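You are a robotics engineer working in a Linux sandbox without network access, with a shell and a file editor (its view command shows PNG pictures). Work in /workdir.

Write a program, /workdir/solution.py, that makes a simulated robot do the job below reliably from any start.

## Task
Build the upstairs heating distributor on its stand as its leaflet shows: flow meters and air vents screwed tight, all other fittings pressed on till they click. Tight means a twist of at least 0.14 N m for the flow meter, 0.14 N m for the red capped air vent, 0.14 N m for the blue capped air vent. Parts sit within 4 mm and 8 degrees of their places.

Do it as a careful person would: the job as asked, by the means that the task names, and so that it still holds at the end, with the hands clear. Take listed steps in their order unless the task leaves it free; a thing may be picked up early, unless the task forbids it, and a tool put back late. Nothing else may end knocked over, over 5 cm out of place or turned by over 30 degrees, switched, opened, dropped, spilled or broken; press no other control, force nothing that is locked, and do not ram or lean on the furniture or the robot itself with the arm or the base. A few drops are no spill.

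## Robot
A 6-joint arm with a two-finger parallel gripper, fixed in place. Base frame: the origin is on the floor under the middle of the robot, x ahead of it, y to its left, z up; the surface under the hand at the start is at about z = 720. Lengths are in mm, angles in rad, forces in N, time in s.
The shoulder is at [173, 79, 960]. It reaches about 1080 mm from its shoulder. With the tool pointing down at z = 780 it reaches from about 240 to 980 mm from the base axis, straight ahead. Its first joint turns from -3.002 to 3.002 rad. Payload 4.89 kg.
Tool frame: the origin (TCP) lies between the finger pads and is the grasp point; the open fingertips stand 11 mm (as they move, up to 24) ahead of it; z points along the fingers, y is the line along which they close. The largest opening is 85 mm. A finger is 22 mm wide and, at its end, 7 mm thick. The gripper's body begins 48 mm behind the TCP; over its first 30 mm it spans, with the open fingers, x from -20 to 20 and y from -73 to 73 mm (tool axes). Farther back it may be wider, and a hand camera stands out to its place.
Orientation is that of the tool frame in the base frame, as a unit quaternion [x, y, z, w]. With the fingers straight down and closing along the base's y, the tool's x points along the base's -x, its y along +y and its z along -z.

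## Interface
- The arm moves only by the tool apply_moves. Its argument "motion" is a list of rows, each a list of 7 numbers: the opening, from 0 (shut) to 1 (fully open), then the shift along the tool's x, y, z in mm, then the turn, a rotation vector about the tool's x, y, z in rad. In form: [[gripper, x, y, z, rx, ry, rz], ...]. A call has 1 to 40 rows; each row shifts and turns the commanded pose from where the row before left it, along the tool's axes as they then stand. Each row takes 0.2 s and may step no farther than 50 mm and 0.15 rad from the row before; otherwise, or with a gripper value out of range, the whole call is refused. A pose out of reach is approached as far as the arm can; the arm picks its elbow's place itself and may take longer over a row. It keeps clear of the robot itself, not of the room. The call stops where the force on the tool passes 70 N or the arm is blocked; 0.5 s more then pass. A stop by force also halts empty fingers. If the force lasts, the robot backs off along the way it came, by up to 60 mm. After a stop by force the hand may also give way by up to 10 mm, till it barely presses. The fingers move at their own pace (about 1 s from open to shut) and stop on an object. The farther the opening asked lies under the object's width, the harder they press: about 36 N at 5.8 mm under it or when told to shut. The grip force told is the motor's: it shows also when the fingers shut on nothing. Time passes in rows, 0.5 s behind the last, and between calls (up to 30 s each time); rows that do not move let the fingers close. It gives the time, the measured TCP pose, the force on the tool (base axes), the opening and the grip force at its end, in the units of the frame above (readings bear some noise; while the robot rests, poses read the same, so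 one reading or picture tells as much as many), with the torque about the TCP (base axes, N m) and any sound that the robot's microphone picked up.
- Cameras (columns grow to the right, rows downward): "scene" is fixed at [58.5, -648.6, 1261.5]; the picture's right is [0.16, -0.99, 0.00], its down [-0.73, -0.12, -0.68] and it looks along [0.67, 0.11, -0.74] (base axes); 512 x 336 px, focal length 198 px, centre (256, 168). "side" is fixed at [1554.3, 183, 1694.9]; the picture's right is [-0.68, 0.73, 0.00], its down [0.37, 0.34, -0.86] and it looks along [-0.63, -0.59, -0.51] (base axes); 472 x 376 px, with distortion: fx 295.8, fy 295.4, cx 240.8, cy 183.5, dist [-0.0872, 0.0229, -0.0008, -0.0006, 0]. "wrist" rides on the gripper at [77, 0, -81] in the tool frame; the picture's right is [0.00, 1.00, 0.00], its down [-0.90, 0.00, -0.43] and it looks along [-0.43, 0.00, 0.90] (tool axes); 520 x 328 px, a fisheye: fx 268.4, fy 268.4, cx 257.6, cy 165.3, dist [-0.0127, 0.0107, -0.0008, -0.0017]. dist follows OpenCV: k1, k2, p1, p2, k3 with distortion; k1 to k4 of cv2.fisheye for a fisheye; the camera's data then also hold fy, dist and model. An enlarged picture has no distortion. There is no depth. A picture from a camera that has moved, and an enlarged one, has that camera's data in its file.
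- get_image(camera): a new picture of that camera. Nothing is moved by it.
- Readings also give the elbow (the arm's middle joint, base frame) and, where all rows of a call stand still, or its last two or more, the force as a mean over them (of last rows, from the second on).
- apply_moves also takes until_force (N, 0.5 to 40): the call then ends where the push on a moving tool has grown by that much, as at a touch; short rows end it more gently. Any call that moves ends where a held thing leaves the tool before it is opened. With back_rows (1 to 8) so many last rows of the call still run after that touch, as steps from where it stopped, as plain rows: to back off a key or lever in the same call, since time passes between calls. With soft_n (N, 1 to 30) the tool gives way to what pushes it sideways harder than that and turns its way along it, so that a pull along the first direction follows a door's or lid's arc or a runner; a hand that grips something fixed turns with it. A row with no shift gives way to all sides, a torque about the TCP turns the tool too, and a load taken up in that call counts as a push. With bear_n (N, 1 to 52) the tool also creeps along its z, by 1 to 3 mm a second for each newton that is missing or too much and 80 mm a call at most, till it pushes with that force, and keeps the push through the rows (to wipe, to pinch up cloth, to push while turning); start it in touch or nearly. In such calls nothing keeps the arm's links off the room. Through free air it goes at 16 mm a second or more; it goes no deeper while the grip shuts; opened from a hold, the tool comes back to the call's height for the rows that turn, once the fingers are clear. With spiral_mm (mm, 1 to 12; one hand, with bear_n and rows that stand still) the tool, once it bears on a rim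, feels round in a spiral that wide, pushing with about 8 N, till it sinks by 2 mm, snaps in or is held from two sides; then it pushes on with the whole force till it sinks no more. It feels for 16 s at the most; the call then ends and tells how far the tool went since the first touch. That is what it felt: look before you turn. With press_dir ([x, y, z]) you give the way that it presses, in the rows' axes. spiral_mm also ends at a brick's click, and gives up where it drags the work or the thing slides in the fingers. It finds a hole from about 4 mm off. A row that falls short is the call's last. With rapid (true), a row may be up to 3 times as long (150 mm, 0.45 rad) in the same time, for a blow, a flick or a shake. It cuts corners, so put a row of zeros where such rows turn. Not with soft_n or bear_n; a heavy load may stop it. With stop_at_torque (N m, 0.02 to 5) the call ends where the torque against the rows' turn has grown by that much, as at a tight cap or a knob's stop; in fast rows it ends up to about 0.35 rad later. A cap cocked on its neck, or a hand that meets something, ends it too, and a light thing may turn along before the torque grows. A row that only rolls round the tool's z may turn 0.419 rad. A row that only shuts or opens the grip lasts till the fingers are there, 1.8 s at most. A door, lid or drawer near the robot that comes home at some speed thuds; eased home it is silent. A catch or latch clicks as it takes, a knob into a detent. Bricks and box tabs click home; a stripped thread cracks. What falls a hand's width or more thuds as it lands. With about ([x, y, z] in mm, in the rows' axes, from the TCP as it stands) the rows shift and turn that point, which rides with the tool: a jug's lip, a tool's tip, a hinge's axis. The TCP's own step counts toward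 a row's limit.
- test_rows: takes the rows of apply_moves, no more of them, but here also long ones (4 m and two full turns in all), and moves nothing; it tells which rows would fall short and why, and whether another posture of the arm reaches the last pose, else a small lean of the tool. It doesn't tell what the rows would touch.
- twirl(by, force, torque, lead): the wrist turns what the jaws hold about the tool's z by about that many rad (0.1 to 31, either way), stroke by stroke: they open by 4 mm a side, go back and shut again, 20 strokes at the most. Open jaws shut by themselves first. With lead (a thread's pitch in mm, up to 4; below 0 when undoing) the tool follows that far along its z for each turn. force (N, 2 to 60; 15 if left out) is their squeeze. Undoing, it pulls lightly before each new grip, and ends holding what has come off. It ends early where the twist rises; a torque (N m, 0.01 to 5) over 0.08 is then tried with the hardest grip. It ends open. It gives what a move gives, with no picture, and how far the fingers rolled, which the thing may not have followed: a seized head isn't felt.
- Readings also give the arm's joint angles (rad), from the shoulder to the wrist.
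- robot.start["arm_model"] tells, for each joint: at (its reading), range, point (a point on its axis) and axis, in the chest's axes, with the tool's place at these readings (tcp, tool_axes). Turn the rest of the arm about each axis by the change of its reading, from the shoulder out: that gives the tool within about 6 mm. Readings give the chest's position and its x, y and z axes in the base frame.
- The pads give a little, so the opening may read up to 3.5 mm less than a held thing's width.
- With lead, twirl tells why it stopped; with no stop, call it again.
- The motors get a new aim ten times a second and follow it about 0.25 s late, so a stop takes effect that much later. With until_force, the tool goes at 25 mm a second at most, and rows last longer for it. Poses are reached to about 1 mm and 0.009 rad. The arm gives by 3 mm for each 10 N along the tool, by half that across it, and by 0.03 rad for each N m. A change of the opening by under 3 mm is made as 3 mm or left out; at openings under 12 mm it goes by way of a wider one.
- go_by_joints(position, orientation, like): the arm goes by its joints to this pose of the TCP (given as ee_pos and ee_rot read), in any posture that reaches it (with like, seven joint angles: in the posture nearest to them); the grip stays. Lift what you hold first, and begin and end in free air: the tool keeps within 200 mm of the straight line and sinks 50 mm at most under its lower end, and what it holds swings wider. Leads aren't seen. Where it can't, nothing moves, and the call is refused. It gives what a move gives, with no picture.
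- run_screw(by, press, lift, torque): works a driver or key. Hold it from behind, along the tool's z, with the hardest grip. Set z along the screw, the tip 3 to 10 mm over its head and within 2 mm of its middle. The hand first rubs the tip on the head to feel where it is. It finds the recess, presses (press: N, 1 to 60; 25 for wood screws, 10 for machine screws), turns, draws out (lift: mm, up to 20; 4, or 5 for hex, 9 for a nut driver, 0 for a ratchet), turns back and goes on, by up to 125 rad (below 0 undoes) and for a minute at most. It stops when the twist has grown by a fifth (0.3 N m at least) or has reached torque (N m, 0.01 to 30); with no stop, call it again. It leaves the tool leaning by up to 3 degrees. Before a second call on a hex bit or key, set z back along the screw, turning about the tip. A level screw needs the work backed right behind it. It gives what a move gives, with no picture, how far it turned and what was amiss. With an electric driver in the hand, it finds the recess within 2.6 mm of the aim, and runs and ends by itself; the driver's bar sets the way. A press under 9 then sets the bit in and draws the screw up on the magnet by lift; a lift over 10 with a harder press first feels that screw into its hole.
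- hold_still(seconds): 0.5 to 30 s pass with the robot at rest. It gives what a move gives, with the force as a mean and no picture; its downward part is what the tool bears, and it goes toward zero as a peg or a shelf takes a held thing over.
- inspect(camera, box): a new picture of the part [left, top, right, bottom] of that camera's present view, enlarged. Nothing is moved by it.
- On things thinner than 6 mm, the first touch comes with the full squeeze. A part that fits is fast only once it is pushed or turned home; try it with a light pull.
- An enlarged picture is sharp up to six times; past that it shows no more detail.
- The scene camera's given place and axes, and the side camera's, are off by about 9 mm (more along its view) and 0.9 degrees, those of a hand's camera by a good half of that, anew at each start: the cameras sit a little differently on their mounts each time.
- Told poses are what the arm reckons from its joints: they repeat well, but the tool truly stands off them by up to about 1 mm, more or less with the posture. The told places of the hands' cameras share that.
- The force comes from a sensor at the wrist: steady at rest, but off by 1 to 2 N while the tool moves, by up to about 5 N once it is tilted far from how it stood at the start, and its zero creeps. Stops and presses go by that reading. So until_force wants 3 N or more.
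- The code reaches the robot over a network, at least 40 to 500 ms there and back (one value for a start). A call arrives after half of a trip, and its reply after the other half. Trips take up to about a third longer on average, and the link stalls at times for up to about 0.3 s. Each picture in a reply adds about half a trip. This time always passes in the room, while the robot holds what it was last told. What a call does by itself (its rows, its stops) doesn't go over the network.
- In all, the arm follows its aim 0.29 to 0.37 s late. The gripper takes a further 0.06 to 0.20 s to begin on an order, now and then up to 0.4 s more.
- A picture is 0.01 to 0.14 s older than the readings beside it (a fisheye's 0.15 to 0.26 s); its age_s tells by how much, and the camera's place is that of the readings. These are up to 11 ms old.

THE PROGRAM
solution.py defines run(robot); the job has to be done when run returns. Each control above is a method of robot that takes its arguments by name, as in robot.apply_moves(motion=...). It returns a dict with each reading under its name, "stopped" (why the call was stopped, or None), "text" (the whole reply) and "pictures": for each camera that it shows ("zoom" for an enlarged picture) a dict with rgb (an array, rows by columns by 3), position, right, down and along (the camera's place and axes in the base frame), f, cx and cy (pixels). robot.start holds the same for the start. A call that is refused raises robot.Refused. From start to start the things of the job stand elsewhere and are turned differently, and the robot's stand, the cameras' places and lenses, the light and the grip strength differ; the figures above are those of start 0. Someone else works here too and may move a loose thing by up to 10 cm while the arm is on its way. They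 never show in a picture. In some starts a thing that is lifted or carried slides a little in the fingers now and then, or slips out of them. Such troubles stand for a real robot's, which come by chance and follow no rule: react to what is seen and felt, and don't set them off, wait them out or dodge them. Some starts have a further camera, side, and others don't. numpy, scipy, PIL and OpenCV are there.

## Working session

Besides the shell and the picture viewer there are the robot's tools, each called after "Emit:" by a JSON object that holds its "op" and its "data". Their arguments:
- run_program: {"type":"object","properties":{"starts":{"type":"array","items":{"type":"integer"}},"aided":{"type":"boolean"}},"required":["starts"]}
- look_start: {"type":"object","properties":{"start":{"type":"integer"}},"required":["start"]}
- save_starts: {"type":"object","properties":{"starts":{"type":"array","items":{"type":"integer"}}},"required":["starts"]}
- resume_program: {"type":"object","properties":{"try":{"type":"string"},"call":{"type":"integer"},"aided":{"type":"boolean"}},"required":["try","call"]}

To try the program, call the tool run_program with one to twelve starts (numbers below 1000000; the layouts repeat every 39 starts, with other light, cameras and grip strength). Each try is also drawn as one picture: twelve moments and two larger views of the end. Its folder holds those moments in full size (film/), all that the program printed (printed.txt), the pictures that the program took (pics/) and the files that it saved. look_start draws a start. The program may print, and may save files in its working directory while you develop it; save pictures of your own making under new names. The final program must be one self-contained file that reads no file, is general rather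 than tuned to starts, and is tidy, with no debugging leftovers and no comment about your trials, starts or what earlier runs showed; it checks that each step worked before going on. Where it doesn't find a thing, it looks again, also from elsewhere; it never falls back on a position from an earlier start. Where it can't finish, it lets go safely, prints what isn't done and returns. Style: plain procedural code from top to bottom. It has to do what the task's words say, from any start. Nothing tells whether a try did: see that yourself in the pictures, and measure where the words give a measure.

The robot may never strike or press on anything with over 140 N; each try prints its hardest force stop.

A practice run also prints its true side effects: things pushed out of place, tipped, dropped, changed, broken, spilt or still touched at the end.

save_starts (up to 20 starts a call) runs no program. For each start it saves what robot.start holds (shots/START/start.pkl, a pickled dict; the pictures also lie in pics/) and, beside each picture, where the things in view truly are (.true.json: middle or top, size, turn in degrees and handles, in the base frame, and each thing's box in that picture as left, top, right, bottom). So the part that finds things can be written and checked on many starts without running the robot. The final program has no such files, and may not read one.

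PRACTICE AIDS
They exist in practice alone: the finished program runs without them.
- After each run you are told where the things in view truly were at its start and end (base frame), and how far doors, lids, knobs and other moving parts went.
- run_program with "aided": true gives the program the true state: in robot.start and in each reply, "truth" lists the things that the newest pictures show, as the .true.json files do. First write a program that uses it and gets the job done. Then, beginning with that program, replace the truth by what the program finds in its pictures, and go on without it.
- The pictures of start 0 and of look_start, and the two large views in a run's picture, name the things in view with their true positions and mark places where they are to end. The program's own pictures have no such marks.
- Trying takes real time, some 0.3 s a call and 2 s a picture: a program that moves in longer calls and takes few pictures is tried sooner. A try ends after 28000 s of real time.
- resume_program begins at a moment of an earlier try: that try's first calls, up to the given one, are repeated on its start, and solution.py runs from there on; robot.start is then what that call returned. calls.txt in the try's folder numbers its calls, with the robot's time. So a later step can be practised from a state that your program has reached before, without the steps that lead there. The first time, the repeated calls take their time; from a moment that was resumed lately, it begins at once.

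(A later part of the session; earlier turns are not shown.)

```bash
cd /workdir && cat src/d_motion.py src/f_find.py
```

```text
# -------------------------------------------------------------------------------------------------------- motion

def note(reply, aim=None):
    """Keeps a reply's readings, and the pose that the next rows start from. Raises if the load is gone."""
    S.reply, S.width = reply, reply['width']
    S.heard += ' '.join(line for line in reply['text'].splitlines() if line.startswith('heard'))
    S.tool = frame(*reply['ee_pos'])
    S.tool[:3, :3] = Rotation.from_quat(reply['ee_rot']).as_matrix()
    S.aim = S.tool.copy()
    if aim is not None and not reply['stopped']:
        S.aim[:3, :3] = S.tool[:3, :3] @ Rotation.from_rotvec(turn_between(S.tool, aim).clip(-.007, .007)).as_matrix()
        S.aim[:3, 3] += (aim - S.tool)[:3, 3].clip(-.7, .7)
    if S.held and (S.width < S.opening + 2.5 or 'left the tool' in (reply['stopped'] or '')):
        part, S.held = S.held, None
        part.pose, part.last_seen = None, S.tool[:3, 3]
        raise RuntimeError(f'the {part.kind} left the fingers')


def follow(poses, **options):
    """Moves the tool through the poses and tells whether something stopped it."""
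    for first in range(0, len(poses), 40):
        batch = poses[first:first + 40]
        steps = inv(np.concatenate([[S.aim], batch[:-1]])) @ batch
        turns = Rotation.from_matrix(steps[:, :3, :3]).as_rotvec()
        rows = np.c_[np.full(len(batch), S.opening / 85), steps[:, :3, 3], turns]
        note(S.robot.apply_moves(motion=rows.tolist(), **options), None if 'bear_n' in options else batch[-1])
        if S.reply['stopped'] or hindered():
            return True
    return False


def hindered():
    """Whether the arm's links met something in the last call, or its reach ended."""
    return any(sign in S.reply['text'] for sign in ('leant on', 'blocked', 'out of reach'))


def move_freely(poses):
    """Follows a way through free air. If something is in it, the arm goes back along it a little and raises."""
    way = np.concatenate([[S.aim], poses])
    if follow(poses) or norm((S.tool - poses[-1])[:3, 3]) > 6:
        reached = norm((way - S.tool)[:, :3] * (100, 100, 100, 1), axis=(1, 2)).argmin()
        follow(in_steps(posture_of(np.concatenate([[S.aim], way[:max(reached, 1)][::-1][:4]])), 47, .14))
        raise RuntimeError('something was in the way of the arm')


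def grip(opening):
    S.opening = min(opening, 85)
    follow(S.aim[None])


def sweep(goal):
    """Goes directly to a pose, where nothing can be in the way."""
    move_freely(in_steps(posture_of(np.array([S.aim, goal])), 47, .14))


def travel(goal):
    """Goes to a pose on a way that is clear of all that is mapped."""
    S.heading_for = goal
    map_room()
    load = placed(S.hold, load_points(S.held.kind)) if S.held else None
    chain = route(S.aim, goal, max(S.width, S.opening), load)
    if chain is None:
        raise RuntimeError('there is no clear way for the arm')
    move_freely(in_steps(chain, 47, .14))


def way_up(tools):
    """The steepest direction along the faces of the pads."""
    closing = tools[..., :3, 1]
    return unit(UP - closing * closing[..., 2:])


def backed_off(tools, distance):
    poses = tools + np.zeros(np.shape(distance) + (1, 1))
    poses[..., :3, 3] += np.asarray(distance)[..., None] * way_up(tools)
    return poses


def back_off(distance):
    """Rises along the faces of the pads, gently at first, as far as the arm reaches."""
    poses = backed_off(S.aim, np.r_[3, 9, np.arange(20, distance - 5, 20), distance])
    reached = np.logical_and.accumulate(span_of(posture_of(poses)) < 815)
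    if reached[0] and follow(poses[reached]) and S.reply['stopped']:
        raise RuntimeError('the hand could not rise')


def height_over(goal):
    return (S.tool - goal)[:3, 3] @ way_up(goal)


def lower(goal, force, careful, beyond=0.):
    """Lowers the tool to a pose and beyond, the last part slowly, till the force grows. Tells how far above it ends."""
    above = (S.aim - goal)[:3, 3] @ way_up(goal)
    heights = np.r_[np.arange(above - 5, careful, -8), np.arange(min(careful, above - 1.5), -beyond, -1.5), -beyond]
    stopped = follow(backed_off(goal, heights), until_force=force)
    if hindered():
        raise RuntimeError('the arm could not go down')
    S.aim = backed_off(goal, height_over(goal) if stopped else -beyond)
    return height_over(goal)


def aiming(eye, target, heading):
    """The tool pose that puts the camera at an eye, looking at a target, with the picture's top toward a heading."""
    along, heading = np.broadcast_arrays(unit(target - eye), frame(yaw=heading)[..., :3, 0])
    right = unit(np.cross(along, heading))
    pose = frame(np.zeros(along.shape[:-1]))
    pose[..., :3, :] = np.stack([right, np.cross(along, right), along, eye + 0 * along], -1)
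    return pose @ inv(LENS)


def picture(half):
    """An enlarged picture of the middle of the wrist camera's view, once the arm has settled."""
    time.sleep(.5)
    box = [258 - half, max(165 - half, 0), 258 + half, min(165 + half, 328)]
    return new_view(S.robot.inspect(camera='wrist', box=box)['pictures']['zoom'])


def view_from(eye, target, heading, half):
    """A view from high over the table; the eye moves toward the robot or away from it as far as the arm needs."""
    inward = unit((SHOULDER - eye) * (1, 1, 0))
    eyes = eye + np.array(sorted(range(-200, 700, 10), key=abs))[:, None, None] * inward
    postures = posture_of(aiming(eyes, target, heading + np.array([0, .2, -.2])).reshape(-1, 4, 4))
    postures[:, 0] = postures[:, 0].clip(*HEADINGS)
    sweep(tool_at(postures[np.argmax(within_reach(postures) & (span_of(postures) < 797))]))
    return picture(half)


def viewpoint(point, distance, like, slant):
    """The best tool pose to see a point from a distance, at about a slant and turned about like another, or None."""
    slants, sides, headings = np.meshgrid(np.array([0, 13, 25, 38, 50]) * DEG, *[np.arange(16) * np.pi / 8] * 2)
    ways = frame(yaw=sides.ravel(), pitch=slants.ravel())[:, :3, 2]
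    tools = aiming(point + distance * ways, point, headings.ravel())
    sight = point + np.linspace(45, distance, 30)[:, None, None] * ways
    cost = (abs(slants.ravel() / DEG - slant) / 15 + Rotation.from_matrix((inv(like) @ tools)[:, :3, :3]).magnitude()
            + .3 * abs(posture_of(tools)[:, 5] - posture_of(like)[5]) + 4 * (1 - ramp(room_at(sight).min(0), 0, 25)))
    gaps = clearance(tools, 85)
    cost += 4 * (1 - ramp(gaps, 8, 30)) + 99 * (gaps < 8) + ramp(span_of(posture_of(tools)), 770, 813)
    cost += 2 * shunned(tools)
    return tools[cost.argmin()] if cost.min() < 99 else None


def look_at(point, distance, half, like=None, slant=25):
    """A close view of a point, from farther off if the hand has no room."""
    S.opening = 85
    map_room()
    for farther in (0, 60, 120, 200):
        tool = viewpoint(point, distance + farther, S.aim if like is None else like, slant)
        if tool is not None:
            travel(tool)
            view = picture(half)
            bare = bare_table(view, S.grid) & S.table & (S.clutter < 70)
            S.clutter[bare], S.bare[bare] = 0, True
            return view
    raise RuntimeError('the camera gets no close view')


# ------------------------------------------------------------------------------------------------ finding things

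ON_SEAT = .25       # the least match of a fitting that stands on its seat


def rise():
    """Lifts the hand high over the table."""
    posture = posture_of(S.aim)
    posture[2] += max(0, TOP + 480 - S.aim[2, 3])
    posture[1] = min(posture[1], np.sqrt(800 ** 2 - posture[2] ** 2))
    sweep(tool_at(posture))


def find_stand():
    """Looks down for the stand, first where the hand is, then from over other parts of the table that it has seen."""
    facing, seen = np.arctan2(*(S.aim[:3, 3] - SHOULDER)[1::-1]), []
    for share, reach in ((.5, 600), (.25, 600), (.75, 600), (.5, 600), (.3, 800), (.7, 800), (.5, 800)):
        below, S.tint = frame(*SHOULDER[:2], TOP, facing), None
        view = view_from(*placed(below, [(560, 0, 600), (reach, 0, 0)]), facing + np.pi, 225)
        S.stand = spot_stand(view)
        if S.stand is not None:
            return
        plane = plane_under(view)
        x, y, _ = (plane[bare_table(view, plane)] - SHOULDER).T
        seen += list(np.arctan2(y, x)[abs(np.hypot(x, y) - 660) < 120])
        facing = np.quantile(seen or [facing], share)
    raise RuntimeError('the stand is nowhere to be seen')


def scan():
    """Two rows of overlapping views of the whole table, and some of the stand."""
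    stations = [((x, -110, 500), (x, -110, 0), -90, 170) for x in range(-420, 481, 150)]
    stations += [((x, 170, 520), (x, 170, 0), 90, 190) for x in range(480, -421, -150)]
    stations += [((x, y, 440), (-20, -70, 20), heading, 135)
                 for x, y, heading in ((-150, -70, 90), (0, 60, 45), (150, -70, 0), (0, -200, 45), (-60, -40, 180))]
    yaw = np.arctan2(S.stand[1, 0], S.stand[0, 0])
    rise()
    return [view_from(*placed(S.stand, [eye, target]), yaw + heading * DEG, half)
            for eye, target, heading, half in stations]


def spot_missing(views, wary=False):
    """Gives poses to the missing parts that the views show, and takes their outlines off the map of clutter."""
    missing = [part for part in S.parts if part.pose is None]
    for part in missing:
        if family(part.kind) == 'bar':
            part.pose = spot_bar(part, views)
    strangers = spot_fittings(views, wary)
    for part in missing:
        if part.pose is not None:
            near = (gap_to(height_map(solids_of(SHAPES[part.kind], part.pose)) > 0) < 12) & (S.clutter < 75)
            if family(part.kind) == 'bar':
                offsets = abs(placed(inv(levelled(part.pose)), S.grid)[..., :2] - (-35, 0))
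                rests, near = ((offsets < size).all(-1) & (S.clutter < 75) for size in ((220, 45), (45, 40)))
                S.clutter[rests] = S.clutter[rests].clip(0, 20)
            S.clutter[near] = 0
            S.bare |= near & S.table
    without_specks = cv2.morphologyEx(S.clutter, cv2.MORPH_OPEN, np.ones((5, 5), np.uint8))
    S.clutter = np.where(S.clutter < 70, without_specks, S.clutter)
    return strangers


def survey():
    rise()
    find_stand()
    views = scan()
    if calibrate(views) > 1.5:
        raise RuntimeError('the views do not agree with each other')
    S.stand = fit([evidence(view, STAND, S.stand, [], 25) for view in views[-5:]], STAND, S.stand, 2, .1)[0]
    lay_grid()
    map_clutter(views)
    map_leaflets()
    S.refuted = 3 * spot_missing(views)
    map_other_work()
    S.rests = [bar.pose for bar in S.parts[:2] if bar.pose is not None]
    S.surveyed = True


def search(part):
    """Looks for a missing part: round the place where it was last seen, from several sides, then all over the table."""
    if part.last_seen is not None:
        ground, views, part.last_seen = np.r_[part.last_seen[:2], TOP + 20], [], None
        for distance, slant, turn in ((380, 0, 0), (330, 25, 90), (300, 25, 90), (260, 38, 90)):
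            views.append(look_at(ground, distance, 165, S.aim @ frame(yaw=turn * DEG), slant))
            if len(views) > 1:
                spot_missing(views, True)
            if part.pose is not None:
                return
        for seat in SEATS[2:]:
            if seat[0] == part.kind and not is_filled(seat) and norm((seat_pose(seat)[:3, 3] - ground)[:2]) < 40:
                pose, match = match_on_seat(part, seat_pose(seat), views)
                if match > ON_SEAT:
                    part.pose = pose
                    return
    spot_missing(scan())


def refute(part):
    """Gives up what was believed about a part's pose. It will be looked for from there."""
    part.pose, part.last_seen = None, middle(part)
    S.refuted.append(part.last_seen)


def recheck(part, like):
    """Looks closely at a loose part and corrects its pose. Gives the view, or None if the part isn't there."""
    rough, part.last_seen, bar = part.pose, middle(part), family(part.kind) == 'bar'
    view = look_at(placed(rough, [(0, 0, 34)])[0], 240, 165, like) if bar else look_at(middle(part), 200, 120, like)
    if bar:
        pose, match = fit_bar(part, rough, [view], (0, 1, 5))
        seen = match > .2
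    elif part.last_seen[2] > TOP + 50:
        pose, match = match_on_seat(part, rough, [view])
        seen = match > ON_SEAT
    else:
        match = match_part(part.kind, placed(rough, [anchor_of(part.kind)])[0], [view], known_solids(part),
                           np.arccos(rough[2, 2].clip(-1, 1)))
        pose, seen = match.pose, match.trust > 2.4 and norm(middle(match) - middle(part)) < 45
    if not seen:
        refute(part)
        S.setbacks.append(view.tool)
        return None
    part.pose = along_needle(part.kind, pose, [view])
    return view


def confirm(part, views):
    """Refines a part's pose with a last view from over it. Raises if that doesn't show it."""
    shape = SHAPES[part.kind]
    if family(part.kind) == 'bar':
        pose = fit_bar(part, part.pose, views, (0, 1, 2, 4, 5))[0]
        match = fit_bar(part, pose, views[-1:], ())[1]
    else:
        patches = [evidence(view, shape, part.pose, known_solids(part), 15) for view in views]
        pose = fit(patches, shape, part.pose, .7, .1)[0]
        match = quality(patches[-1:], shape, pose)[0]
    if match < -.15:
        raise RuntimeError(f'the {part.kind} is no longer where it was')
    part.pose = along_needle(part.kind, pose, views)


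def measure_bar(bar, seat):
    """Measures the pose of a bar on the stand, and tells whether it lies right down in its cradles."""
    point = placed(seat, [(0, 0, 34)])[0]
    views = [look_at(point, 220, 150, S.stand @ frame(yaw=yaw) @ DOWN) for yaw in (np.pi / 2, -np.pi / 2)]
    bar.pose, match = fit_bar(bar, seat, views, (0, 1, 2, 4, 5))
    off = inv(seat) @ bar.pose
    if match < .2:
        bar.pose, bar.last_seen = None, point
    elif (abs(off[:3, 3]) < 4.5).all() and abs(off[2, 0]) < 2 * DEG:
        bar.pose = fit_bar(bar, seat, views, (0, 1, 5))[0]
        return True
    return False
```

```bash
cd /workdir && cat src/g_work.py
```

```text
# ------------------------------------------------------------------------------------------------------ handling

THREAD_PITCH, THREAD_TURN, TIGHT = 2, 18.5, .2      # mm, rad from the first bite to the stop, N m
SHIFTS = (0, 1.5, -1.5, 3, -3)                      # where a thing is tried that doesn't go in at once
RIM = 9.5                                           # a fitting that stops higher over its seat is on the stud's rim


def take(move, view):
    """Comes down over a part, shuts the fingers on it and lifts it."""
    part, grasp = move.part, move.grasp
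    S.opening, part.misses = grasp.across + grasp.spare, part.misses + 1
    travel(backed_off(part.pose @ grasp.pose, STANDOFF))
    confirm(part, [view, picture(165 if family(part.kind) == 'bar' else 130)])
    goal = part.pose @ grasp.pose
    if norm(turn_between(S.aim, goal)) > .4:
        raise RuntimeError(f'the {part.kind} is not turned as it seemed')
    sweep(backed_off(goal, STANDOFF - 10))
    if lower(goal, 7, 3) > 2.5:
        raise RuntimeError(f'a finger met something beside the {part.kind}')
    grip(grasp.width - 8)
    if not grasp.width - 4.5 < S.width < grasp.across + 2.5:
        grip(max(S.width + 8, grasp.across + grasp.spare))
        refute(part)
        raise RuntimeError(f'the fingers did not shut on the {part.kind} as they should')
    missed = (inv(S.tool) @ goal)[:3, 3]
    S.held, S.hold = part, frame(missed[0], 0, missed[2]) @ inv(grasp.held)
    back_off(STANDOFF)
    part.misses = 0


def let_go(pose):
    """Opens the fingers, leaves the load at a pose and rises."""
    S.held.pose, S.held = pose, None
    grip(S.width + 10)
    back_off(STANDOFF)


def bring(goal):
    """Carries the load over a pose and tells where the tool has to go to put it there."""
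    travel(backed_off(goal @ inv(S.hold), 45 if family(S.held.kind) == 'bar' else 30))
    S.heard = ''
    return goal @ inv(S.hold)


def set_down(pose):
    """Puts the load down on the table."""
    goal = bring(pose)
    if lower(goal, 4, 6, 5) > 7 and lower(goal, 8, 6, 5) > 7 and pose is not S.held.pose:
        S.clutter = np.maximum(S.clutter, height_map(solids_of(SHAPES[S.held.kind], pose)))
        raise RuntimeError(f'something lies where the {S.held.kind} was to go')
    let_go(pose)


def hop_down(goal, force, beyond, hop=7):
    """Lifts the load a little, moves it over a goal close by and lowers it there. Tells how far above it ends."""
    if height_over(goal) < 25:
        sweep(backed_off(goal, height_over(goal) + hop))
    return lower(goal, force, 12, beyond)


def feel_along(goal, way, rim):
    """Lowers the load gently, and while it stops on a rim, again a little to either side. Ends at the deepest goal."""
    heights = []
    for shift in SHIFTS:
        heights.append(hop_down(frame(*shift * way) @ goal, 10, 8))
        if heights[-1] < rim:
            break
    deepest = frame(*SHIFTS[np.argmin(heights)] * way) @ goal
    if min(heights) < heights[-1]:
        hop_down(deepest, 10, 8)
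    return deepest


def lay_in(bar):
    """Lowers a bar into its cradles, feeling along where a collar catches on one of them."""
    seat = next(seat_pose(seat) for seat in SEATS if seat[0] == bar.kind)
    feel_along(bring(seat), seat[:3, 0], 3.5)
    let_go(seat)
    bar.fitted = measure_bar(bar, seat)
    if not bar.fitted:
        raise RuntimeError(f'the {bar.kind} does not lie right in its cradles')


def push(part, stroke):
    """Pushes a fitting along the table. It then has to be found again."""
    travel(backed_off(stroke.start, STANDOFF))
    if lower(stroke.start, 6, 6) < 3:
        expected = frame(*stroke.length * stroke.way) @ part.pose
        S.clutter = np.maximum(S.clutter, height_map(solids_of(SHAPES[part.kind], expected)))
        part.pose, part.last_seen = None, middle(part) + stroke.length * stroke.way
        follow(frame(*np.outer(stroke.way, np.arange(3, stroke.length + 16, 3))) @ stroke.start, until_force=6)
        sweep(frame(*-8 * stroke.way) @ S.aim)
    back_off(STANDOFF)


def nudge(part):
    """Pushes a fitting with the shut fingertips to where it can be taken. Tells whether there was a way."""
    part.misses = 0
    stroke = family(part.kind) != 'bar' and finger_stroke(part)
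    if not stroke or stroke.cost == np.inf:
        return False
    grip(0)
    push(part, stroke)
    return True


def clicked():
    return max(S.heard.rfind('snap'), S.heard.rfind('click')) > S.heard.rfind('pop')


def find_stud(goal):
    """Lowers the load onto its stud, feeling round if it stops on the rim. Gives the tool's goal as it was felt."""
    if lower(goal, 10, 15, 3) < RIM or clicked():
        return goal
    follow(np.array([S.aim] * 3), bear_n=10, spiral_mm=5, press_dir=(-UP @ S.aim[:3, :3]).tolist())
    if height_over(goal) > RIM + 1 and not clicked():
        raise RuntimeError(f'the {S.held.kind} did not find its stud')
    return backed_off(S.tool, -height_over(goal))


def push_home(part, seat):
    """Pushes with the shut fingertips on the top of a fitting that sits on its seat."""
    top = placed(seat, [(0, 0, 16 if family(part.kind) == 'handle' else 2 * MIDDLE[part.kind][2])])[0]
    goal = frame(*top - S.aim[:3, 3]) @ S.aim @ frame(z=-finger_reach(0))
    grip(0)
    sweep(backed_off(goal, 20))
    lower(goal, 38, 8, 18)
    back_off(STANDOFF)


def press_on(part, seat):
    """Presses the load onto its seat till it clicks; with the fingertips if it slides in the grip first.

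    A clip has no stud to guide it: it is felt over its cradle, and pressed at several places along the bar.
    """
    clip, goal = part.kind == 'clip', bring(seat)
    goal = feel_along(goal, seat[:3, 1], 7.5) if clip else find_stud(goal)
    for shift in SHIFTS if clip else [0]:
        if not clicked():
            hop_down(frame(*shift * seat[:3, 0]) @ goal, 26, 11, 7 if clip else 3)
    if height_over(goal) > 7 and not clicked():
        raise RuntimeError(f'the {part.kind} does not go down on its seat')
    let_go(seat)
    if not clicked():
        push_home(part, seat)
    part.fitted = clicked()
    if not part.fitted:
        raise RuntimeError(f'the {part.kind} did not click')


def twirl(by):
    """Turns the fitting on its thread. Tells whether the twist has grown till it is tight."""
    note(S.robot.twirl(by=by, force=15, torque=TIGHT, lead=THREAD_PITCH * np.sign(by)))
    S.opening = S.width
    return 'torque asked for' in (S.reply['stopped'] or '')


def screw_on(part, seat):
    """Sets the load on its thread and turns it till it is tight. One that binds early is turned back off."""
    goal, wide = find_stud(bring(seat)), S.width + 10
    S.held, part.pose, rolled = None, seat, 0
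    for by in (3, 31, 31):
        tight = twirl(by)
        rolled += S.reply['fingers rolled']
        if tight:
            break
        S.opening = max(S.width, wide)
        height = goal[2, 3] + max(THREAD_TURN - rolled, 0) * THREAD_PITCH / (2 * np.pi)
        move_freely(np.array([S.aim, backed_off(S.aim, height - S.aim[2, 3])]))
    part.fitted = tight and rolled > .6 * THREAD_TURN
    if tight and not part.fitted:
        twirl(-rolled - 2)
        grip(wide)
    back_off(STANDOFF)
    if not part.fitted:
        raise RuntimeError(f'the {part.kind} did not screw down')


def carry_out(move, view):
    kind = family(move.part.kind)
    take(move, view)
    if not move.final:
        set_down(move.goal)
        if kind == 'bar':       # it rolls as it is let go
            move.part.pose, move.part.last_seen = None, middle(move.part)
    elif kind == 'bar':
        lay_in(move.part)
    elif kind in SCREWED:
        screw_on(move.part, move.goal)
    else:
        press_on(move.part, move.goal)


def move_part(part, seat, move):
    """Looks at a part, plans its move anew from what is seen, and makes it. Tells whether there was a way.

    One that has escaped the fingers again and again is pushed elsewhere instead.
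    """
    view = recheck(part, part.pose @ move.grasp.pose if move else None)
    if not view or (part.misses > 2 and nudge(part)):
        return True
    move = plan(part, seat)
    if move:
        carry_out(move, view)
    return bool(move)


def recover():
    """Gets the hand empty and clear after a setback.

    A bar that it holds goes on the stand, and a fitting back where it was; if that keeps failing, straight down.
    """
    back_off(STANDOFF)
    if hindered():          # the elbow rises as the hand comes up and in
        follow(in_steps(posture_of(S.aim) + np.outer((0, 1), (0, -60, 100, 0, 0, 0)), 47, .14))
    if S.held and S.upsets > 2:
        lower(backed_off(S.aim, TOP - S.aim[2, 3]), 5, 30)
        let_go(S.tool @ S.hold)
    elif S.held and family(S.held.kind) == 'bar' and abs(S.hold[1, 1]) > .9:
        lay_in(S.held)
    elif S.held:
        set_down(S.held.pose)
    S.upsets = 0


def mislaid():
    """The parts that have gone from where they were last seen and haven't been looked for yet."""
    return [part for part in S.parts if part.pose is None and part.last_seen is not None]


def make_room(part, radius):
    """Moves the nearest loose fitting round a part away. Tells whether there was one that could be moved."""
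    others = sorted(loose_parts(), key=lambda other: norm(middle(other) - middle(part)))[1:]
    for other in [other for other in others if norm(middle(other) - middle(part)) < radius]:
        move = plan(other)
        if move and move_part(other, None, move):
            return True
    return False


def work_on(part, seat, move):
    """Makes a part's next move or, if the fingers can't get at it, makes way for that."""
    if not (move_part(part, seat, move) or make_room(part, 130) or nudge(part)):
        raise RuntimeError(f'the fingers find no way to the {part.kind}')


def advance(seat):
    """Does the next thing that it takes to fill a seat."""
    kind, pose = seat[0], seat_pose(seat)
    loose = [part for part in loose_parts() if part.kind == kind]
    if mislaid() or not loose:
        search((mislaid() + [part for part in S.parts if part.kind == kind and part.pose is None])[0])
        return
    options = [(part, plan(part, pose)) for part in loose]
    part, move = min(options, key=lambda option: option[1].cost if option[1] else np.inf)
    work_on(part, pose, move)


def draw_in():
    """Does the next thing that it takes to get all fittings near, by hand or with the return bar as a rake."""
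    bar = S.parts[1]
    if mislaid() or not bar.fitted:
        advance(SEATS[1])
        return
    far = sorted(filter(lies_far, loose_parts()), key=lambda part: distance_out(middle(part)))
    for part in far:
        move = plan_fetching(part)
        if move and move_part(part, None, move):
            return
    if not recheck(far[0], None) or plan_fetching(far[0]):
        return
    move = plan_raking(bar, far[0])
    if (move is None or move.cost > 12) and make_room(far[0], 170):
        return
    move = move or next(filter(None, (plan_raking(bar, part) for part in far[1:])), None)
    if move is None:
        raise RuntimeError(f'the {far[0].kind} is out of reach')
    bar.fitted = False
    view = recheck(bar, bar.pose @ move.grasp.pose)
    if view:
        take(move, view)
        for part in far:
            map_room(part)
            stroke = bar_stroke(part, S.hold)
            if stroke.cost < max(move.cost + 2, 13):
                push(part, stroke)
        lay_in(bar)


def persist(action, done, attempts):
    """Repeats an action till it is done, recovering from each setback. Tells whether it got done."""
    for _ in range(attempts):
        try:
            if S.upsets:
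                recover()
            if done():
                return True
            action()
        except (RuntimeError, S.robot.Refused) as setback:
            print(f'Setback: {setback}.')
            S.upsets += 1
            S.setbacks.append(S.heading_for)
    return done()


def clear_site():
    """Moves the loose fittings away that the distributor would hem in."""
    for part in loose_parts():
        persist(lambda: search(mislaid()[0]) if mislaid() else work_on(part, None, plan(part)),
                lambda: not mislaid() and (part.pose is None or not hemmed_in(part)), 6)


def fill_seat(seat):
    return persist(lambda: advance(seat), lambda: is_filled(seat), 14)


def assemble():
    """Goes through the leaflet's steps, and tells whether all got done. No step is begun before the last is whole."""
    for step in STEPS:
        clear_site()
        left_over = [seat for seat in step if not fill_seat(seat)]
        if not all(map(fill_seat, left_over)):
            return False
        if step is STEPS[0]:
            persist(draw_in, lambda: S.parts[1].fitted and not mislaid() and not any(map(lies_far, loose_parts())), 32)
            if not fill_seat(SEATS[1]):
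                return False
    return True


def run(robot):
    S.robot, S.held, S.opening, S.heard, S.upsets, S.setbacks = robot, None, 85, '', 0, []
    S.tint, S.mount_fix, S.refuted, S.surveyed = None, np.eye(4), [], False
    S.parts = [SimpleNamespace(kind=kind, pose=None, last_seen=None, fitted=False, misses=0) for kind, _, _ in SEATS]
    note(robot.start)
    S.heading_for = S.tool
    done = persist(survey, lambda: S.surveyed, 3) and assemble()
    persist(rise, lambda: S.aim[2, 3] > TOP + 400, 5)
    if not done:
        print('Not done. Still to be put on:', ', '.join(part.kind for part in S.parts if not part.fitted))
```

```bash
cd /workdir && cat src/c_vision.py
```

```text
# -------------------------------------------------------------------------------------------------------- vision

EDGE = 5            # a millimetre of matching outline counts as much as this many square millimetres of paint

# The pitches at which each family can come to rest, the most usual first, and the paints that give the kinds away.
PITCHES = {'clip': (0, np.pi / 2, np.pi), 'vent': (np.pi / 2, 0), 'meter': (np.pi / 2, 0, 102 * DEG),
           'actuator': (np.pi / 2, 0, np.pi), 'handle': (np.pi / 2, 0, np.pi), 'dial': (0, np.pi / 2, np.pi, 64 * DEG)}
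SEED_PAINTS = {RED: ('meter', 'red vent', 'red handle'), BLUE: ('blue vent', 'blue handle'), BLACK: ('clip',),
               WHITE: ('actuator', 'red dial', 'blue dial')}


def new_view(picture):
    """A picture with its camera, its paints and the hand's pose and opening at the time."""
    told = np.eye(4)
    told[:3, :3] = Rotation.from_matrix(np.c_[picture['right'], picture['down'], picture['along']]).as_matrix()
    told[:3, 3] = picture['position']
    lens = np.array([[picture['f'], 0, picture['cx'] - .5], [0, picture['f'], picture['cy'] - .5], [0, 0, 1]])
    rgb = np.ascontiguousarray(picture['rgb'], np.uint8)
    paints = paints_of(rgb, picture['f'] / max(told[2, 3] - TOP, 100))
    return SimpleNamespace(rgb=rgb, told=told, lens=lens, paints=paints, tool=S.tool, width=S.width)


def paints_of(rgb, scale):
    """How much each pixel looks like each paint, from 0 to 100, judged against the green of the table near it."""
    smooth = cv2.GaussianBlur(rgb.astype(np.float32), (0, 0), .8)
    r, g, b = np.log(smooth + 6).transpose(2, 0, 1)
    green, warm = 2 * g - r - b, r - b
    glare = ramp(smooth[..., 0], 225, 240) * ramp(r - g, -.01, .01)
    greenish = (green > .14) & (green < .55) & (g > 3.7) & (glare < .5)
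    if S.tint is None:      # the table is the coolest of all that is greenish
        S.tint = [.25, np.quantile(np.append(warm[greenish], .15), .3), 5]
    table = greenish & (abs(warm - S.tint[1]) < .12)
    if table.mean() > .08:
        S.tint = [np.median(value[table]) for value in (green, warm, g)]
    window = (int(80 * scale),) * 2
    level = (cv2.blur(g * table, window) + .02 * S.tint[2]) / (cv2.blur(table.astype(np.float32), window) + .02)
    red = ramp(-green, .05, .22) * ramp(r - g, .06, .14)
    green, light = green / S.tint[0], g - level
    bright = np.maximum(ramp(light, .25, .4), glare)
    faded = S.tint[1] * (1 - bright)        # a colour cast fades where the picture is bright
    warm = warm - warm.clip(np.minimum(faded, S.tint[1]), np.maximum(faded, S.tint[1]))
    plain = (1 - ramp(abs(warm), .13, .26)) * (1 - red)
    neutral = plain * (1 - ramp(green - .15 * ramp(-light, .1, .4), .35, .7))
    dark = (1 - ramp(light, -1.05, -.7)) * (1 - ramp(abs(warm), .25, .45))
    paints = np.zeros(g.shape + (8,), np.float32)
    paints[..., GREEN] = (plain - neutral) * (1 - dark) * (1 - bright)
    paints[..., RED] = red
    paints[..., BLUE] = ramp(-warm, .16, .36)
    paints[..., BRASS] = np.maximum(ramp(warm, .13, .26), glare * ramp(warm, -.04, .04)) * (1 - red)
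    paints[..., WHITE] = np.maximum(neutral * (.6 * ramp(light, -.7, -.3) + .4 * ramp(light, 0, .2)), plain * bright)
    paints[..., GREY] = neutral * ramp(light, -1.2, -.8) * (1 - .6 * ramp(light, 0, .2))
    paints[..., BLACK] = np.maximum(neutral * (1 - .45 * ramp(light, -.35, -.1) - .55 * ramp(light, -.08, .1)), dark)
    paints[..., ANY] = .5 - .5 * paints[..., GREEN]
    return (100 * paints).astype(np.int8)


def camera(view):
    return view.told @ S.mount_fix


def pixels(view, points):
    seen = placed(inv(camera(view)), points) @ view.lens.T
    return seen[..., :2] / np.maximum(seen[..., 2:], 1)


def rays(view, uv):
    return unit(np.c_[uv, np.ones(len(uv))] @ inv(view.lens).T @ camera(view)[:3, :3].T)


def outline(view, solids, grow=0):
    """Which pixels of a view the solids cover."""
    mask = np.zeros(view.rgb.shape[:2], np.uint8)
    for corners, _ in solids:
        fill(mask, pixels(view, corners), 1)
    return cv2.dilate(mask, np.ones((2 * grow + 1, 2 * grow + 1), np.uint8)) > 0


def hand_outline(view):
    return outline(view, solids_of(hand_shape(view.width), view.tool), int(view.lens[0, 0] / 90))


def sample(view, image, points):
    """An image's values at the pixels where a view sees the points (rows by columns by 3); 0 outside."""
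    uv = pixels(view, points).astype(np.float32)
    return cv2.remap(image.astype(np.float32), uv[..., 0], uv[..., 1], cv2.INTER_LINEAR)


def edges_of(rgb, scale):
    """How much of an edge lies between each pixel and its neighbour below, and its neighbour to the right."""
    blur = max(.6, scale / 3)
    smooth = cv2.GaussianBlur(np.log(rgb + np.float32(25)), (0, 0), blur)
    down, right = (norm(np.diff(smooth, axis=axis, append=smooth.take([-1], axis)), axis=2) for axis in (0, 1))
    slope = np.hypot(down, right) + 1e-6
    strength = slope / (slope + .2 / (blur + .6)) - .2
    return strength * down / slope, strength * right / slope


def off_ground(view):
    """Which pixels of a view look past the table's edge, or at something large that stands on it."""
    plane = (view.lens @ (inv(camera(view)) @ S.map_pose)[:3])[:, [0, 1, 3]] * (CELL, CELL, 1)
    return cv2.warpPerspective(S.ground.astype(np.uint8), plane, view.rgb.shape[1::-1]) == 0


def evidence(view, shape, pose, others, margin):
    """The part of a view around a shape: its edges, and each pixel's gain if a paint covers what is expected there."""
    corners = placed(pose, np.vstack([corners for corners, _ in shape]))
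    eye = camera(view)[:3, 3]
    scale = view.lens[0, 0] / norm(corners.mean(0) - eye)
    uv = pixels(view, corners)
    size = np.array(view.rgb.shape[1::-1])
    low = np.clip(uv.min(0) - margin * scale, 0, size - 2).astype(int)
    high = np.clip(uv.max(0) + margin * scale, low + 2, size).astype(int)
    window = np.s_[low[1]:high[1], low[0]:high[0]]
    ground, floor = np.full(view.rgb.shape[:2], GREEN, np.uint8), corners[:, 2].min() + 13
    for solid, paint in sorted(others, key=top_of):
        if solid[:, 2].max() < floor:
            fill(ground, pixels(view, solid), paint)
    ground = ground[window][..., None]
    paints = view.paints[window].astype(np.int16)
    expected = np.take_along_axis(paints, ground, 2)
    gain = np.zeros(paints.shape[:2] + (9,), np.int16)
    gain[..., :ANY] = paints[..., :ANY] - expected - (100 - expected - paints[..., :ANY]).clip(0) // 4
    gain[..., ANY] = ((50 - 1.5 * expected) * (ground == GREEN))[..., 0]
    if shape is SHAPES['actuator']:     # its small blue spot tells best which way it points
        gain[..., BLUE] = 5 * (paints[..., BLUE] - 35)
    if others:
        unknown = off_ground(view)[window] & (ground[..., 0] == GREEN)
        gain[unknown, WHITE:], paints[unknown] = 0, 0
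    shown = ~(hand_outline(view) | outline(view, [solid for solid in others if top_of(solid) > floor], 1))[window]
    own = sorted({paint for _, paint in shape} - {ANY, GREY})
    return SimpleNamespace(gain=(gain * shown[..., None]).ravel(), shown=shown,
                           cells=np.arange(0, gain.size, 9).reshape(shown.shape),
                           edges=[edge * shown for edge in edges_of(view.rgb[window], scale)],
                           alike=(paints * (np.arange(8) != ground))[..., own].max(-1),
                           eye=eye, lens=view.lens @ inv(camera(view))[:3], low=low, scale=scale)


def drawing(patch, shape, pose):
    """The paints that a shape would show in a patch of a view; 8 where it doesn't reach."""
    image = np.full(patch.cells.shape, 8, np.uint8)
    lens, eye = patch.lens @ pose, (patch.eye - pose[:3, 3]) @ pose[:3, :3]
    across = np.array([0, shape is not STAND, 1])       # the axes along which its solids can hide each other
    for corners, paint in sorted(shape, key=lambda solid: -(solid[0].sum(0) / len(solid[0]) - eye) ** 2 @ across):
        seen = corners @ lens[:, :3].T + lens[:, 3]
        fill(image, seen[:, :2] / seen[:, 2:] - patch.low, paint)
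    return image


def score(patches, shape, pose):
    """How well a shape's paints and edges match the patches, in square millimetres."""
    total = 0
    for patch in patches:
        image = drawing(patch, shape, pose)
        down, right = patch.edges
        edges = down[:-1][image[1:] != image[:-1]].sum() + right[:, :-1][image[:, 1:] != image[:, :-1]].sum()
        total += patch.gain.take(patch.cells + image).sum() / 100 / patch.scale ** 2 + EDGE * edges / patch.scale
    return total


def quality(patches, shape, pose):
    """How well a shape explains the views: inside its outline and round it, where its paints must end; up to 1 each."""
    inside, around, area = [np.zeros(1)], [np.zeros(1)], 0
    for patch in patches:
        image = drawing(patch, shape, pose)
        gap = cv2.distanceTransform((image == 8).astype(np.uint8), cv2.DIST_L2, 3) / patch.scale
        inside.append(patch.gain.take(patch.cells + image)[(image < ANY) & patch.shown])
        around.append(100 - patch.alike[(gap > 2) & (gap < 6) & patch.shown])
        area += (image < ANY).sum()
    inside, around = np.concatenate(inside), np.concatenate(around)
    return inside.sum() / max(len(inside), area / 2) / 100, around.mean() / 100


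def fit(patches, shape, pose, step, finest, free=(0, 1, 5), axes=np.eye(3)):
    """Shifts (0, 1, 2) and turns (3, 4, 5) a shape along and about the axes till it matches the patches best."""
    corners = np.vstack([corners for corners, _ in shape])
    centre, lever = (corners.min(0) + corners.max(0)) / 2, np.ptp(corners, axis=0).max() / 3
    best = score(patches, shape, pose)
    for _ in range(60):
        moved = False
        for way, sign in product(free, (1, -1)):
            trial = pose.copy()
            if way < 3:
                trial[:3, 3] += sign * step * axes[:, way]
            else:
                trial[:3, :3] = Rotation.from_rotvec(sign * step / lever * axes[:, way - 3]).as_matrix() @ pose[:3, :3]
                trial[:3, 3] += (pose - trial)[:3, :3] @ centre
            value = score(patches, shape, trial)
            if value > best:
                best, pose, moved = value, trial, True
        if not moved:
            step /= 2
            if step < finest:
                break
    return pose, best


def crossing(a, b, uv_a, uv_b):
    """Where the rays through matching pixels of two views come closest, and by how much they miss each other."""
    eye_a, eye_b, ray_a, ray_b = camera(a)[:3, 3], camera(b)[:3, 3], rays(a, uv_a), rays(b, uv_b)
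    across = np.cross(ray_a, ray_b)
    square = (across ** 2).sum(1) + 1e-9
    along = (np.cross(eye_b - eye_a, ray_b) * across).sum(1) / square
    return eye_a + ray_a * along[:, None], across @ (eye_b - eye_a) / np.sqrt(square)


def calibrate(views):
    """Finds how the camera sits on the wrist: rays to the same feature must meet, on the table if it lies there."""
    sift = cv2.SIFT_create(900, contrastThreshold=.012, enable_precise_upscale=True)
    features = [sift.detectAndCompute(cv2.cvtColor(view.rgb, cv2.COLOR_RGB2GRAY), np.uint8(~hand_outline(view)))
                for view in views]
    pairs = []
    for (a, (spots_a, looks_a)), (b, (spots_b, looks_b)) in combinations(zip(views, features), 2):
        if min(len(spots_a), len(spots_b)) < 20 or not 60 < norm((a.told - b.told)[:3, 3]) < 420:
            continue
        matches = [m for m, n in cv2.BFMatcher().knnMatch(looks_a, looks_b, k=2) if m.distance < .7 * n.distance]
        if len(matches) >= 12:
            uv_a = np.array([spots_a[m.queryIdx].pt for m in matches])
            uv_b = np.array([spots_b[m.trainIdx].pt for m in matches])
            points, miss = crossing(a, b, uv_a, uv_b)
            good = (abs(miss) < 25) & (points[:, 2] > TOP - 70) & (points[:, 2] < TOP + 280)
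            pairs.append((a, b, uv_a[good], uv_b[good]))

    if not pairs:
        return np.inf

    def misses(fix, levelling):
        S.mount_fix = frame(*fix)
        points, miss = map(np.concatenate, zip(*[crossing(*pair) for pair in pairs]))
        height = points[:, 2] - TOP
        return np.r_[miss, levelling * np.where(height < 6, height, height - 12.2).clip(-5, 5)]

    fix = np.zeros(6)
    for width, levelling in ((3, 0), (1, 0), (.4, .15)):
        fix = least_squares(misses, fix, loss='cauchy', f_scale=width, x_scale=[1, 1, 1, .003, .003, .003],
                            args=(levelling,), ftol=1e-5).x
    return np.median(abs(np.split(misses(fix, 0), 2)[0]))


def blobs(mask):
    """Middle, direction, length and width of each patch of a map."""
    count, labels = cv2.connectedComponents(mask.astype(np.uint8))
    found = []
    for label in range(1, count):
        points = np.argwhere(labels == label)[:, ::-1] * CELL
        if len(points) > 8:
            axes = np.linalg.eigh(np.cov(points.T))[1]
            low, high = np.quantile(points @ axes, (.01, .99), 0)
            found.append((axes @ (low + high) / 2, axes[:, 1], *(high - low + CELL)[::-1]))
    return found


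def plane_under(view):
    """A grid of points under a view, at the height of the stand's board."""
    x, y = np.meshgrid(*camera(view)[:2, 3, None] + np.arange(-750, 750, CELL))
    return np.dstack([x, y, np.full(x.shape, TOP + 12)])


def spot_stand(view):
    """The stand's rough pose from its red and its blue label, or None."""
    plane = plane_under(view)
    labels = []
    for paint in (RED, BLUE):
        mask = cv2.morphologyEx((sample(view, view.paints[..., paint], plane) > 25).astype(np.uint8),
                                cv2.MORPH_CLOSE, np.ones((7, 7), np.uint8))
        labels.append([(centre + plane[0, 0, :2], way) for centre, way, length, width in blobs(mask)
                       if 45 < length < 100 and width < 32])
    best, stand = .35, None
    for (red, red_way), (blue, blue_way) in product(*labels):
        across = unit(red - blue)
        if abs(norm(red - blue) - 83) < 12 and abs(across @ red_way) + abs(across @ blue_way) < .4:
            pose = frame(*(red - 12 * across), TOP, np.arctan2(-across[0], across[1]))
            patches = [evidence(view, STAND, pose, [], 30)]
            pose = fit(patches, STAND, pose, 4, 1)[0]
            if quality(patches, STAND, pose)[0] > best:
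                best, stand = quality(patches, STAND, pose)[0], pose
    return stand


def fit_bar(bar, pose, views, free):
    """A bar's pose, and how well it matches: by the rings and studs of its ports, or by all of it if it has rolled."""
    marks, others = (bar_as_seen(bar.kind), known_solids(bar)) if rolled(pose) else (SHAPES[bar.kind][:8], [])
    patches = [evidence(view, marks, pose, others, 16) for view in views]
    pose = fit(patches, marks, pose, 2, .05, (*free, 3) if rolled(pose) else free, levelled(pose)[:3, :3])[0]
    return pose, quality(patches, marks, pose)[0]


def bar_lines(kind, views):
    """Level poses along which a bar may lie: its rings and stripes make a streak 185 mm long at their true height."""
    lines = []
    for view, height in product(views, range(30, 120, 15)):
        mask = sample(view, view.paints[..., SHAPES[kind][0][1]], S.grid + height * UP) > 40
        streaks = blobs(cv2.morphologyEx(mask.astype(np.uint8), cv2.MORPH_CLOSE, np.ones((15, 15), np.uint8)))
        lines += [S.map_pose @ frame(*centre, height, np.arctan2(*way[::-1]))
                  for centre, way, length, width in streaks if 165 < length < 195 and width < 70]
    return np.reshape(lines, (-1, 4, 4))


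def spot_bar(bar, views):
    """A loose bar's pose, or None. It is tried along the lines that most views agree on, turned and rolled all ways."""
    shape, lines = bar_as_seen(bar.kind), bar_lines(bar.kind, views)
    lines = lines[max(norm((lines - lines[:, None])[..., :2, 3], axis=-1) < 60, key=sum, default=[])]
    near = len(lines) and (views if len(views) <= 4 else best_views(views, lines[:, :3, 3].mean(0), 4))
    if not near:
        return None
    patches = [evidence(view, shape, frame(*lines[0, :2, 3], TOP + 16), known_solids(), 200) for view in near]
    fits = []
    for roll in np.array([0, 45, -45, 70, -70, 90, -90, 115, -115]) * DEG:
        turns = frame(z=-16, yaw=BOTH_WAYS[:, None]) @ frame(y=(-10, 0, 10), roll=roll) @ frame(z=-16)
        guesses = (lines[::len(lines) // 8 + 1, None, None] @ turns).reshape(-1, 4, 4)
        guess = max(guesses, key=lambda guess: score(patches, shape, guess))
        fits.append(fit(patches, shape, guess, 4, 1, range(6), levelled(guess)[:3, :3]))
    pose = max(fits, key=lambda fitted: fitted[1])[0]
    pose, match = fit_bar(bar, pose if rolled(pose) else levelled(pose), near, (0, 1, 2, 5))
    return pose if match > .17 else None


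def best_views(views, point, count):
    """The views that show a point most closely and steeply, clear of the hand and of the picture's edges."""
    ranked = []
    for view in views:
        ray = camera(view)[:3, 3] - point
        uv = pixels(view, point + 35 * np.array([[0, 0, 0], [1, 0, 0], [-1, 0, 0], [0, 1, 0], [0, -1, 0]])).astype(int)
        if (uv >= 0).all() and (uv < view.rgb.shape[1::-1]).all() and not hand_outline(view)[uv[:, 1], uv[:, 0]].any():
            line = point + np.linspace(.2, .8, 25)[:, None] * ray
            if (line[:, 2] - TOP > S.clutter[cells_of(line)]).all():
                ranked.append((unit(ray)[2] ** 3 * np.sqrt(view.lens[0, 0] / norm(ray)), len(ranked), view))
    return [view for _, _, view in sorted(ranked, reverse=True)[:count]]


def stereo_points(a, b):
    """The surface points that two neighbouring views agree on."""
    eye_a, eye_b = camera(a), camera(b)
    baseline, right = norm((eye_b - eye_a)[:3, 3]), unit((eye_b - eye_a)[:3, 3])
    down = unit(np.cross((eye_a + eye_b)[:3, 2], right))
    axes = np.c_[right, down, np.cross(right, down)]
    lens = np.array([[330, 0, 540], [0, 330, 330], [0, 0, 1.]])
    images = [cv2.warpPerspective(view.rgb * ~hand_outline(view)[..., None],
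                                  lens @ axes.T @ eye[:3, :3] @ inv(view.lens), (880, 660))
              for view, eye in ((a, eye_a), (b, eye_b))]
    matcher = cv2.StereoSGBM_create(0, 16 * int(baseline / 9.6 + 1), 5, P1=600, P2=3200, disp12MaxDiff=1,
                                    preFilterCap=31, uniquenessRatio=12, speckleWindowSize=200, speckleRange=2,
                                    mode=cv2.STEREO_SGBM_MODE_SGBM_3WAY)
    shift = matcher.compute(*images) / 16
    v, u = np.nonzero((shift > 20) & (cv2.erode(images[0].max(2), np.ones((7, 7), np.uint8)) > 0))
    depth = 330 * baseline / shift[v, u]
    return eye_a[:3, 3] + (np.c_[u, v, np.ones(len(u))] @ inv(lens).T * depth[:, None]) @ axes.T


def bare_table(view, points):
    """For each point (rows by columns by 3), whether the view sees the table's green through it."""
    return sample(view, cv2.erode(((view.paints[..., GREEN] > 75) & ~hand_outline(view)).astype(np.uint8),
                                  np.ones((2, 2), np.uint8)), points) > .99


def map_clutter(views):
    """Maps the height of all that stands on the table, and where the table is bare."""
    heights = [np.zeros(S.grid.shape[:2], np.float32)] * 2
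    for a, b in zip(views, views[1:]):
        if 50 < norm((a.told - b.told)[:3, 3]) < 190 and norm(turn_between(a.told, b.told)) < .7:
            points = stereo_points(a, b)
            points = points[(points[:, 2] > TOP + 6) & (points[:, 2] < TOP + 330)]
            points = np.resize(points, (len(points) // 100 + 1, 100, 3))
            points = points[sum(bare_table(view, points) for view in views) == 0]
            heights.append(np.zeros_like(heights[0]))
            np.maximum.at(heights[-1], cells_of(points), points[:, 2] - TOP)
    near = [cv2.dilate(height, np.ones((3, 3), np.uint8)) for height in heights]
    agreed = [height * (sum((abs(other - height) < 6 + height / 15) & (other > 0) for other in near) >= 2)
              for height in heights]
    S.clutter = cv2.morphologyEx(np.max(agreed, 0), cv2.MORPH_CLOSE, np.ones((3, 3), np.uint8))
    tall = cv2.morphologyEx(S.clutter * (S.clutter > 70), cv2.MORPH_CLOSE, np.ones((13, 13), np.uint8))
    S.bare = sum(bare_table(view, S.grid) for view in views) >= 1
    S.bare = cv2.morphologyEx(S.bare.astype(np.uint8), cv2.MORPH_CLOSE, np.ones((3, 3), np.uint8)) > 0
    patches = cv2.connectedComponents(cv2.erode(S.bare.astype(np.uint8), np.ones((5, 5), np.uint8)))[1]
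    table = np.zeros(S.bare.shape, np.uint8)
    fill(table, np.argwhere((patches > 0) & (np.bincount(patches.ravel())[patches] > 1500))[:, ::-1], 1)
    S.table = table > 0
    S.bare &= S.table
    S.ground = S.table & (cv2.morphologyEx(S.bare.astype(np.uint8), cv2.MORPH_CLOSE, np.ones((33, 33), np.uint8)) > 0)
    S.clutter = np.max([S.clutter, tall, np.float32(25) * (S.table & ~S.bare)], 0)
    S.clutter[(gap_to(height_map(solids_of(STAND, S.stand)) > 0) < 10) & (S.clutter < 110)] = 0
    S.clutter[distance_out(S.grid) < 215] = 0


def map_leaflets():
    """Maps each steep flat slope in the clutter as a whole board, from its foot to its top edge."""
    count, labels = cv2.connectedComponents(((S.clutter > 70) & S.table).astype(np.uint8))
    cells = np.dstack([*np.indices(labels.shape), np.ones(labels.shape)])
    for tall in (labels == label for label in range(1, count) if (labels == label).sum() > 500):
        plane = least_squares(lambda plane: cells[tall] @ plane - S.clutter[tall], (0, 0, 150), loss='soft_l1').x
        slope, along = (cells @ plane).astype(np.float32), cells @ (-plane[1], plane[0], 0)
        flat = tall & (abs(slope - S.clutter) < 8)
        if flat.sum() > .5 * tall.sum() and norm(plane[:2]) > CELL:
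            ends, top = np.quantile(along[flat], (.001, .999)), np.quantile(slope[flat], .998)
            board = (along == along.clip(*ends)) & (slope == slope.clip(0, top))
            S.clutter[board] = S.leaflets[board] = slope[board]
            S.ground[board] = S.bare[board] = False


def map_other_work():
    """Glass and thin things escape the stereo views, so a crowded area far from the stand counts as tall."""
    foreign = (S.clutter > 0) & S.table & (norm(S.grid - S.stand[:3, 3], axis=-1) > 530)
    inside = gap_to(gap_to(foreign) > 200) > 208
    S.clutter[inside], S.bare[inside] = S.clutter[inside].clip(145), False


def seeds(views, paint):
    """Points over the table where the views show a lump of a paint, with bare table near it and nothing known on it."""
    total, weight, green = np.zeros((3,) + S.grid.shape[:2], np.float32)
    plane = np.dstack([S.grid[..., :2], level_under(S.grid) + 20])
    solids = known_solids()[1:]
    for view in views:
        shown = ~hand_outline(view) & ~outline(view, solids)
        trust = sample(view, shown, plane) * unit(camera(view)[:3, 3] - plane)[..., 2] ** 16
        total += trust * sample(view, view.paints[..., paint], plane)
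        green += trust * sample(view, np.maximum(view.paints[..., GREEN], view.paints[..., BRASS]), plane)
        weight += trust
    lumps = cv2.GaussianBlur(total / (weight + 1e-4), (0, 0), 6 / CELL)
    peaks = (lumps > 20) & (lumps == cv2.dilate(lumps, np.ones((11, 11), np.uint8))) & (S.clutter < 70)
    peaks &= (cv2.blur(green, (33, 33)) > 25 * cv2.blur(weight, (33, 33))) & (gap_to(S.table) < 15)
    peaks &= norm(plane - S.stand[:3, 3], axis=-1) < 680
    return plane[peaks]


def anchor_of(kind):
    """The middle of the paint by which a kind is spotted, in its own axes."""
    paint = next(paint for paint, kinds in SEED_PAINTS.items() if kind in kinds)
    return next(corners.mean(0) for corners, own in SHAPES[kind] if own == paint)


def match_part(kind, seed, views, others, likely=None):
    """The resting pose of a kind that fits the views best near a seed. A likely pitch wins a close contest."""
    shape, pitches = SHAPES[kind], PITCHES[family(kind)]
    likely = pitches[0] if likely is None else likely
    level = level_under([seed])[0]
    patches = [evidence(view, shape, resting(kind, *seed[:2], 0, 0, level), others, 40) for view in views]
    fits = []
    for pitch in pitches:
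        spins = 1 if pitch % np.pi == 0 and family(kind) not in ('clip', 'handle') else 16
        guesses = resting(kind, 0, 0, np.arange(spins) * np.pi / 8, pitch, level)
        guesses[:, :2, 3] += seed[:2] - placed(guesses, [anchor_of(kind)])[:, 0, :2]
        usual = abs(pitch - likely) < .1
        for alike in np.array_split(guesses, min(spins, 4 if usual else 2)):
            pose, value = fit(patches, shape, max(alike, key=lambda guess: score(patches, shape, guess)), 3, .7)
            fits.append((value * (1 if usual else .9), len(fits), pose))
    pose, value = fit(patches, shape, max(fits)[2], .7, .12)
    (inside, around), value = quality(patches, shape, pose), value / len(views)
    remote = ramp(norm((pose - S.stand)[:3, 3]), 450, 650)
    trust = (min(value / 1300, 1) + inside + 4 * around - 2 - remote) * (inside > .2) * (around > .7)
    return SimpleNamespace(kind=kind, pose=pose, score=value, trust=trust, views=len(views), quality=(inside, around))


def match_on_seat(part, seat, views):
    """The pose that fits the views best for a fitting that stands on or over a seat, and how well it fits."""
    shape = SHAPES[part.kind]
    patches = [evidence(view, shape, seat, known_solids(part), 20) for view in views]
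    pose = fit(patches, shape, seat @ frame(z=3), 2, .2, (0, 1, 2))[0]
    return pose, quality(patches, shape, pose)[0] * (norm((pose - seat)[:2, 3]) < 6)


def along_needle(kind, pose, views):
    """A part's pose; that of an upright dial is turned so that its x runs along its red needle."""
    if family(kind) != 'dial' or pose[2, 2] < .9:
        return pose
    turns, radii = np.meshgrid(np.arange(360) * DEG, np.arange(4, 12))
    face = placed(pose, np.dstack([radii * np.cos(turns), radii * np.sin(turns), np.full(radii.shape, 28)]))
    red = sum(sample(view, (view.rgb[..., 0] + 9.) / (view.rgb[..., 1] + 9.), face) for view in views).sum(0)
    return pose @ frame(yaw=np.convolve(np.tile(red, 3), np.hanning(15), 'same')[360:720].argmax() * DEG)


def spot_fittings(views, wary):
    """Gives poses to the missing fittings that the views show. Wary, it asks more where a close look has found none."""
    missing = [part for part in S.parts if part.pose is None]
    others, found = known_solids(), []
    for paint, kinds in SEED_PAINTS.items():
        kinds = [kind for kind in kinds if any(part.kind == kind for part in missing)]
        for seed in seeds(views, paint) if kinds else []:
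            near = best_views(views, seed, 3)
            found += [match_part(kind, seed, near, others) for kind in kinds if near]
    distinct, beside_tall = [], gap_to(S.clutter > 150) < 15
    for match in sorted(found, key=lambda match: -match.score):
        doubt = .3 * sum(norm(middle(match) - place) < 25 for place in S.refuted)
        if (match.trust > 2.5 + wary * doubt and not beside_tall[cells_of(middle(match))]
                and all(norm(middle(match) - middle(other)) > 22 for other in distinct)):
            match.trust -= doubt + .4 * (match.views == 1)
            distinct.append(match)
    for match in sorted(distinct, key=lambda match: -match.trust):
        for part in missing:
            if part.kind == match.kind and part.pose is None:
                part.pose = match.pose
                break
    return [middle(match) for match in distinct if not any(part.pose is match.pose for part in missing)]
```

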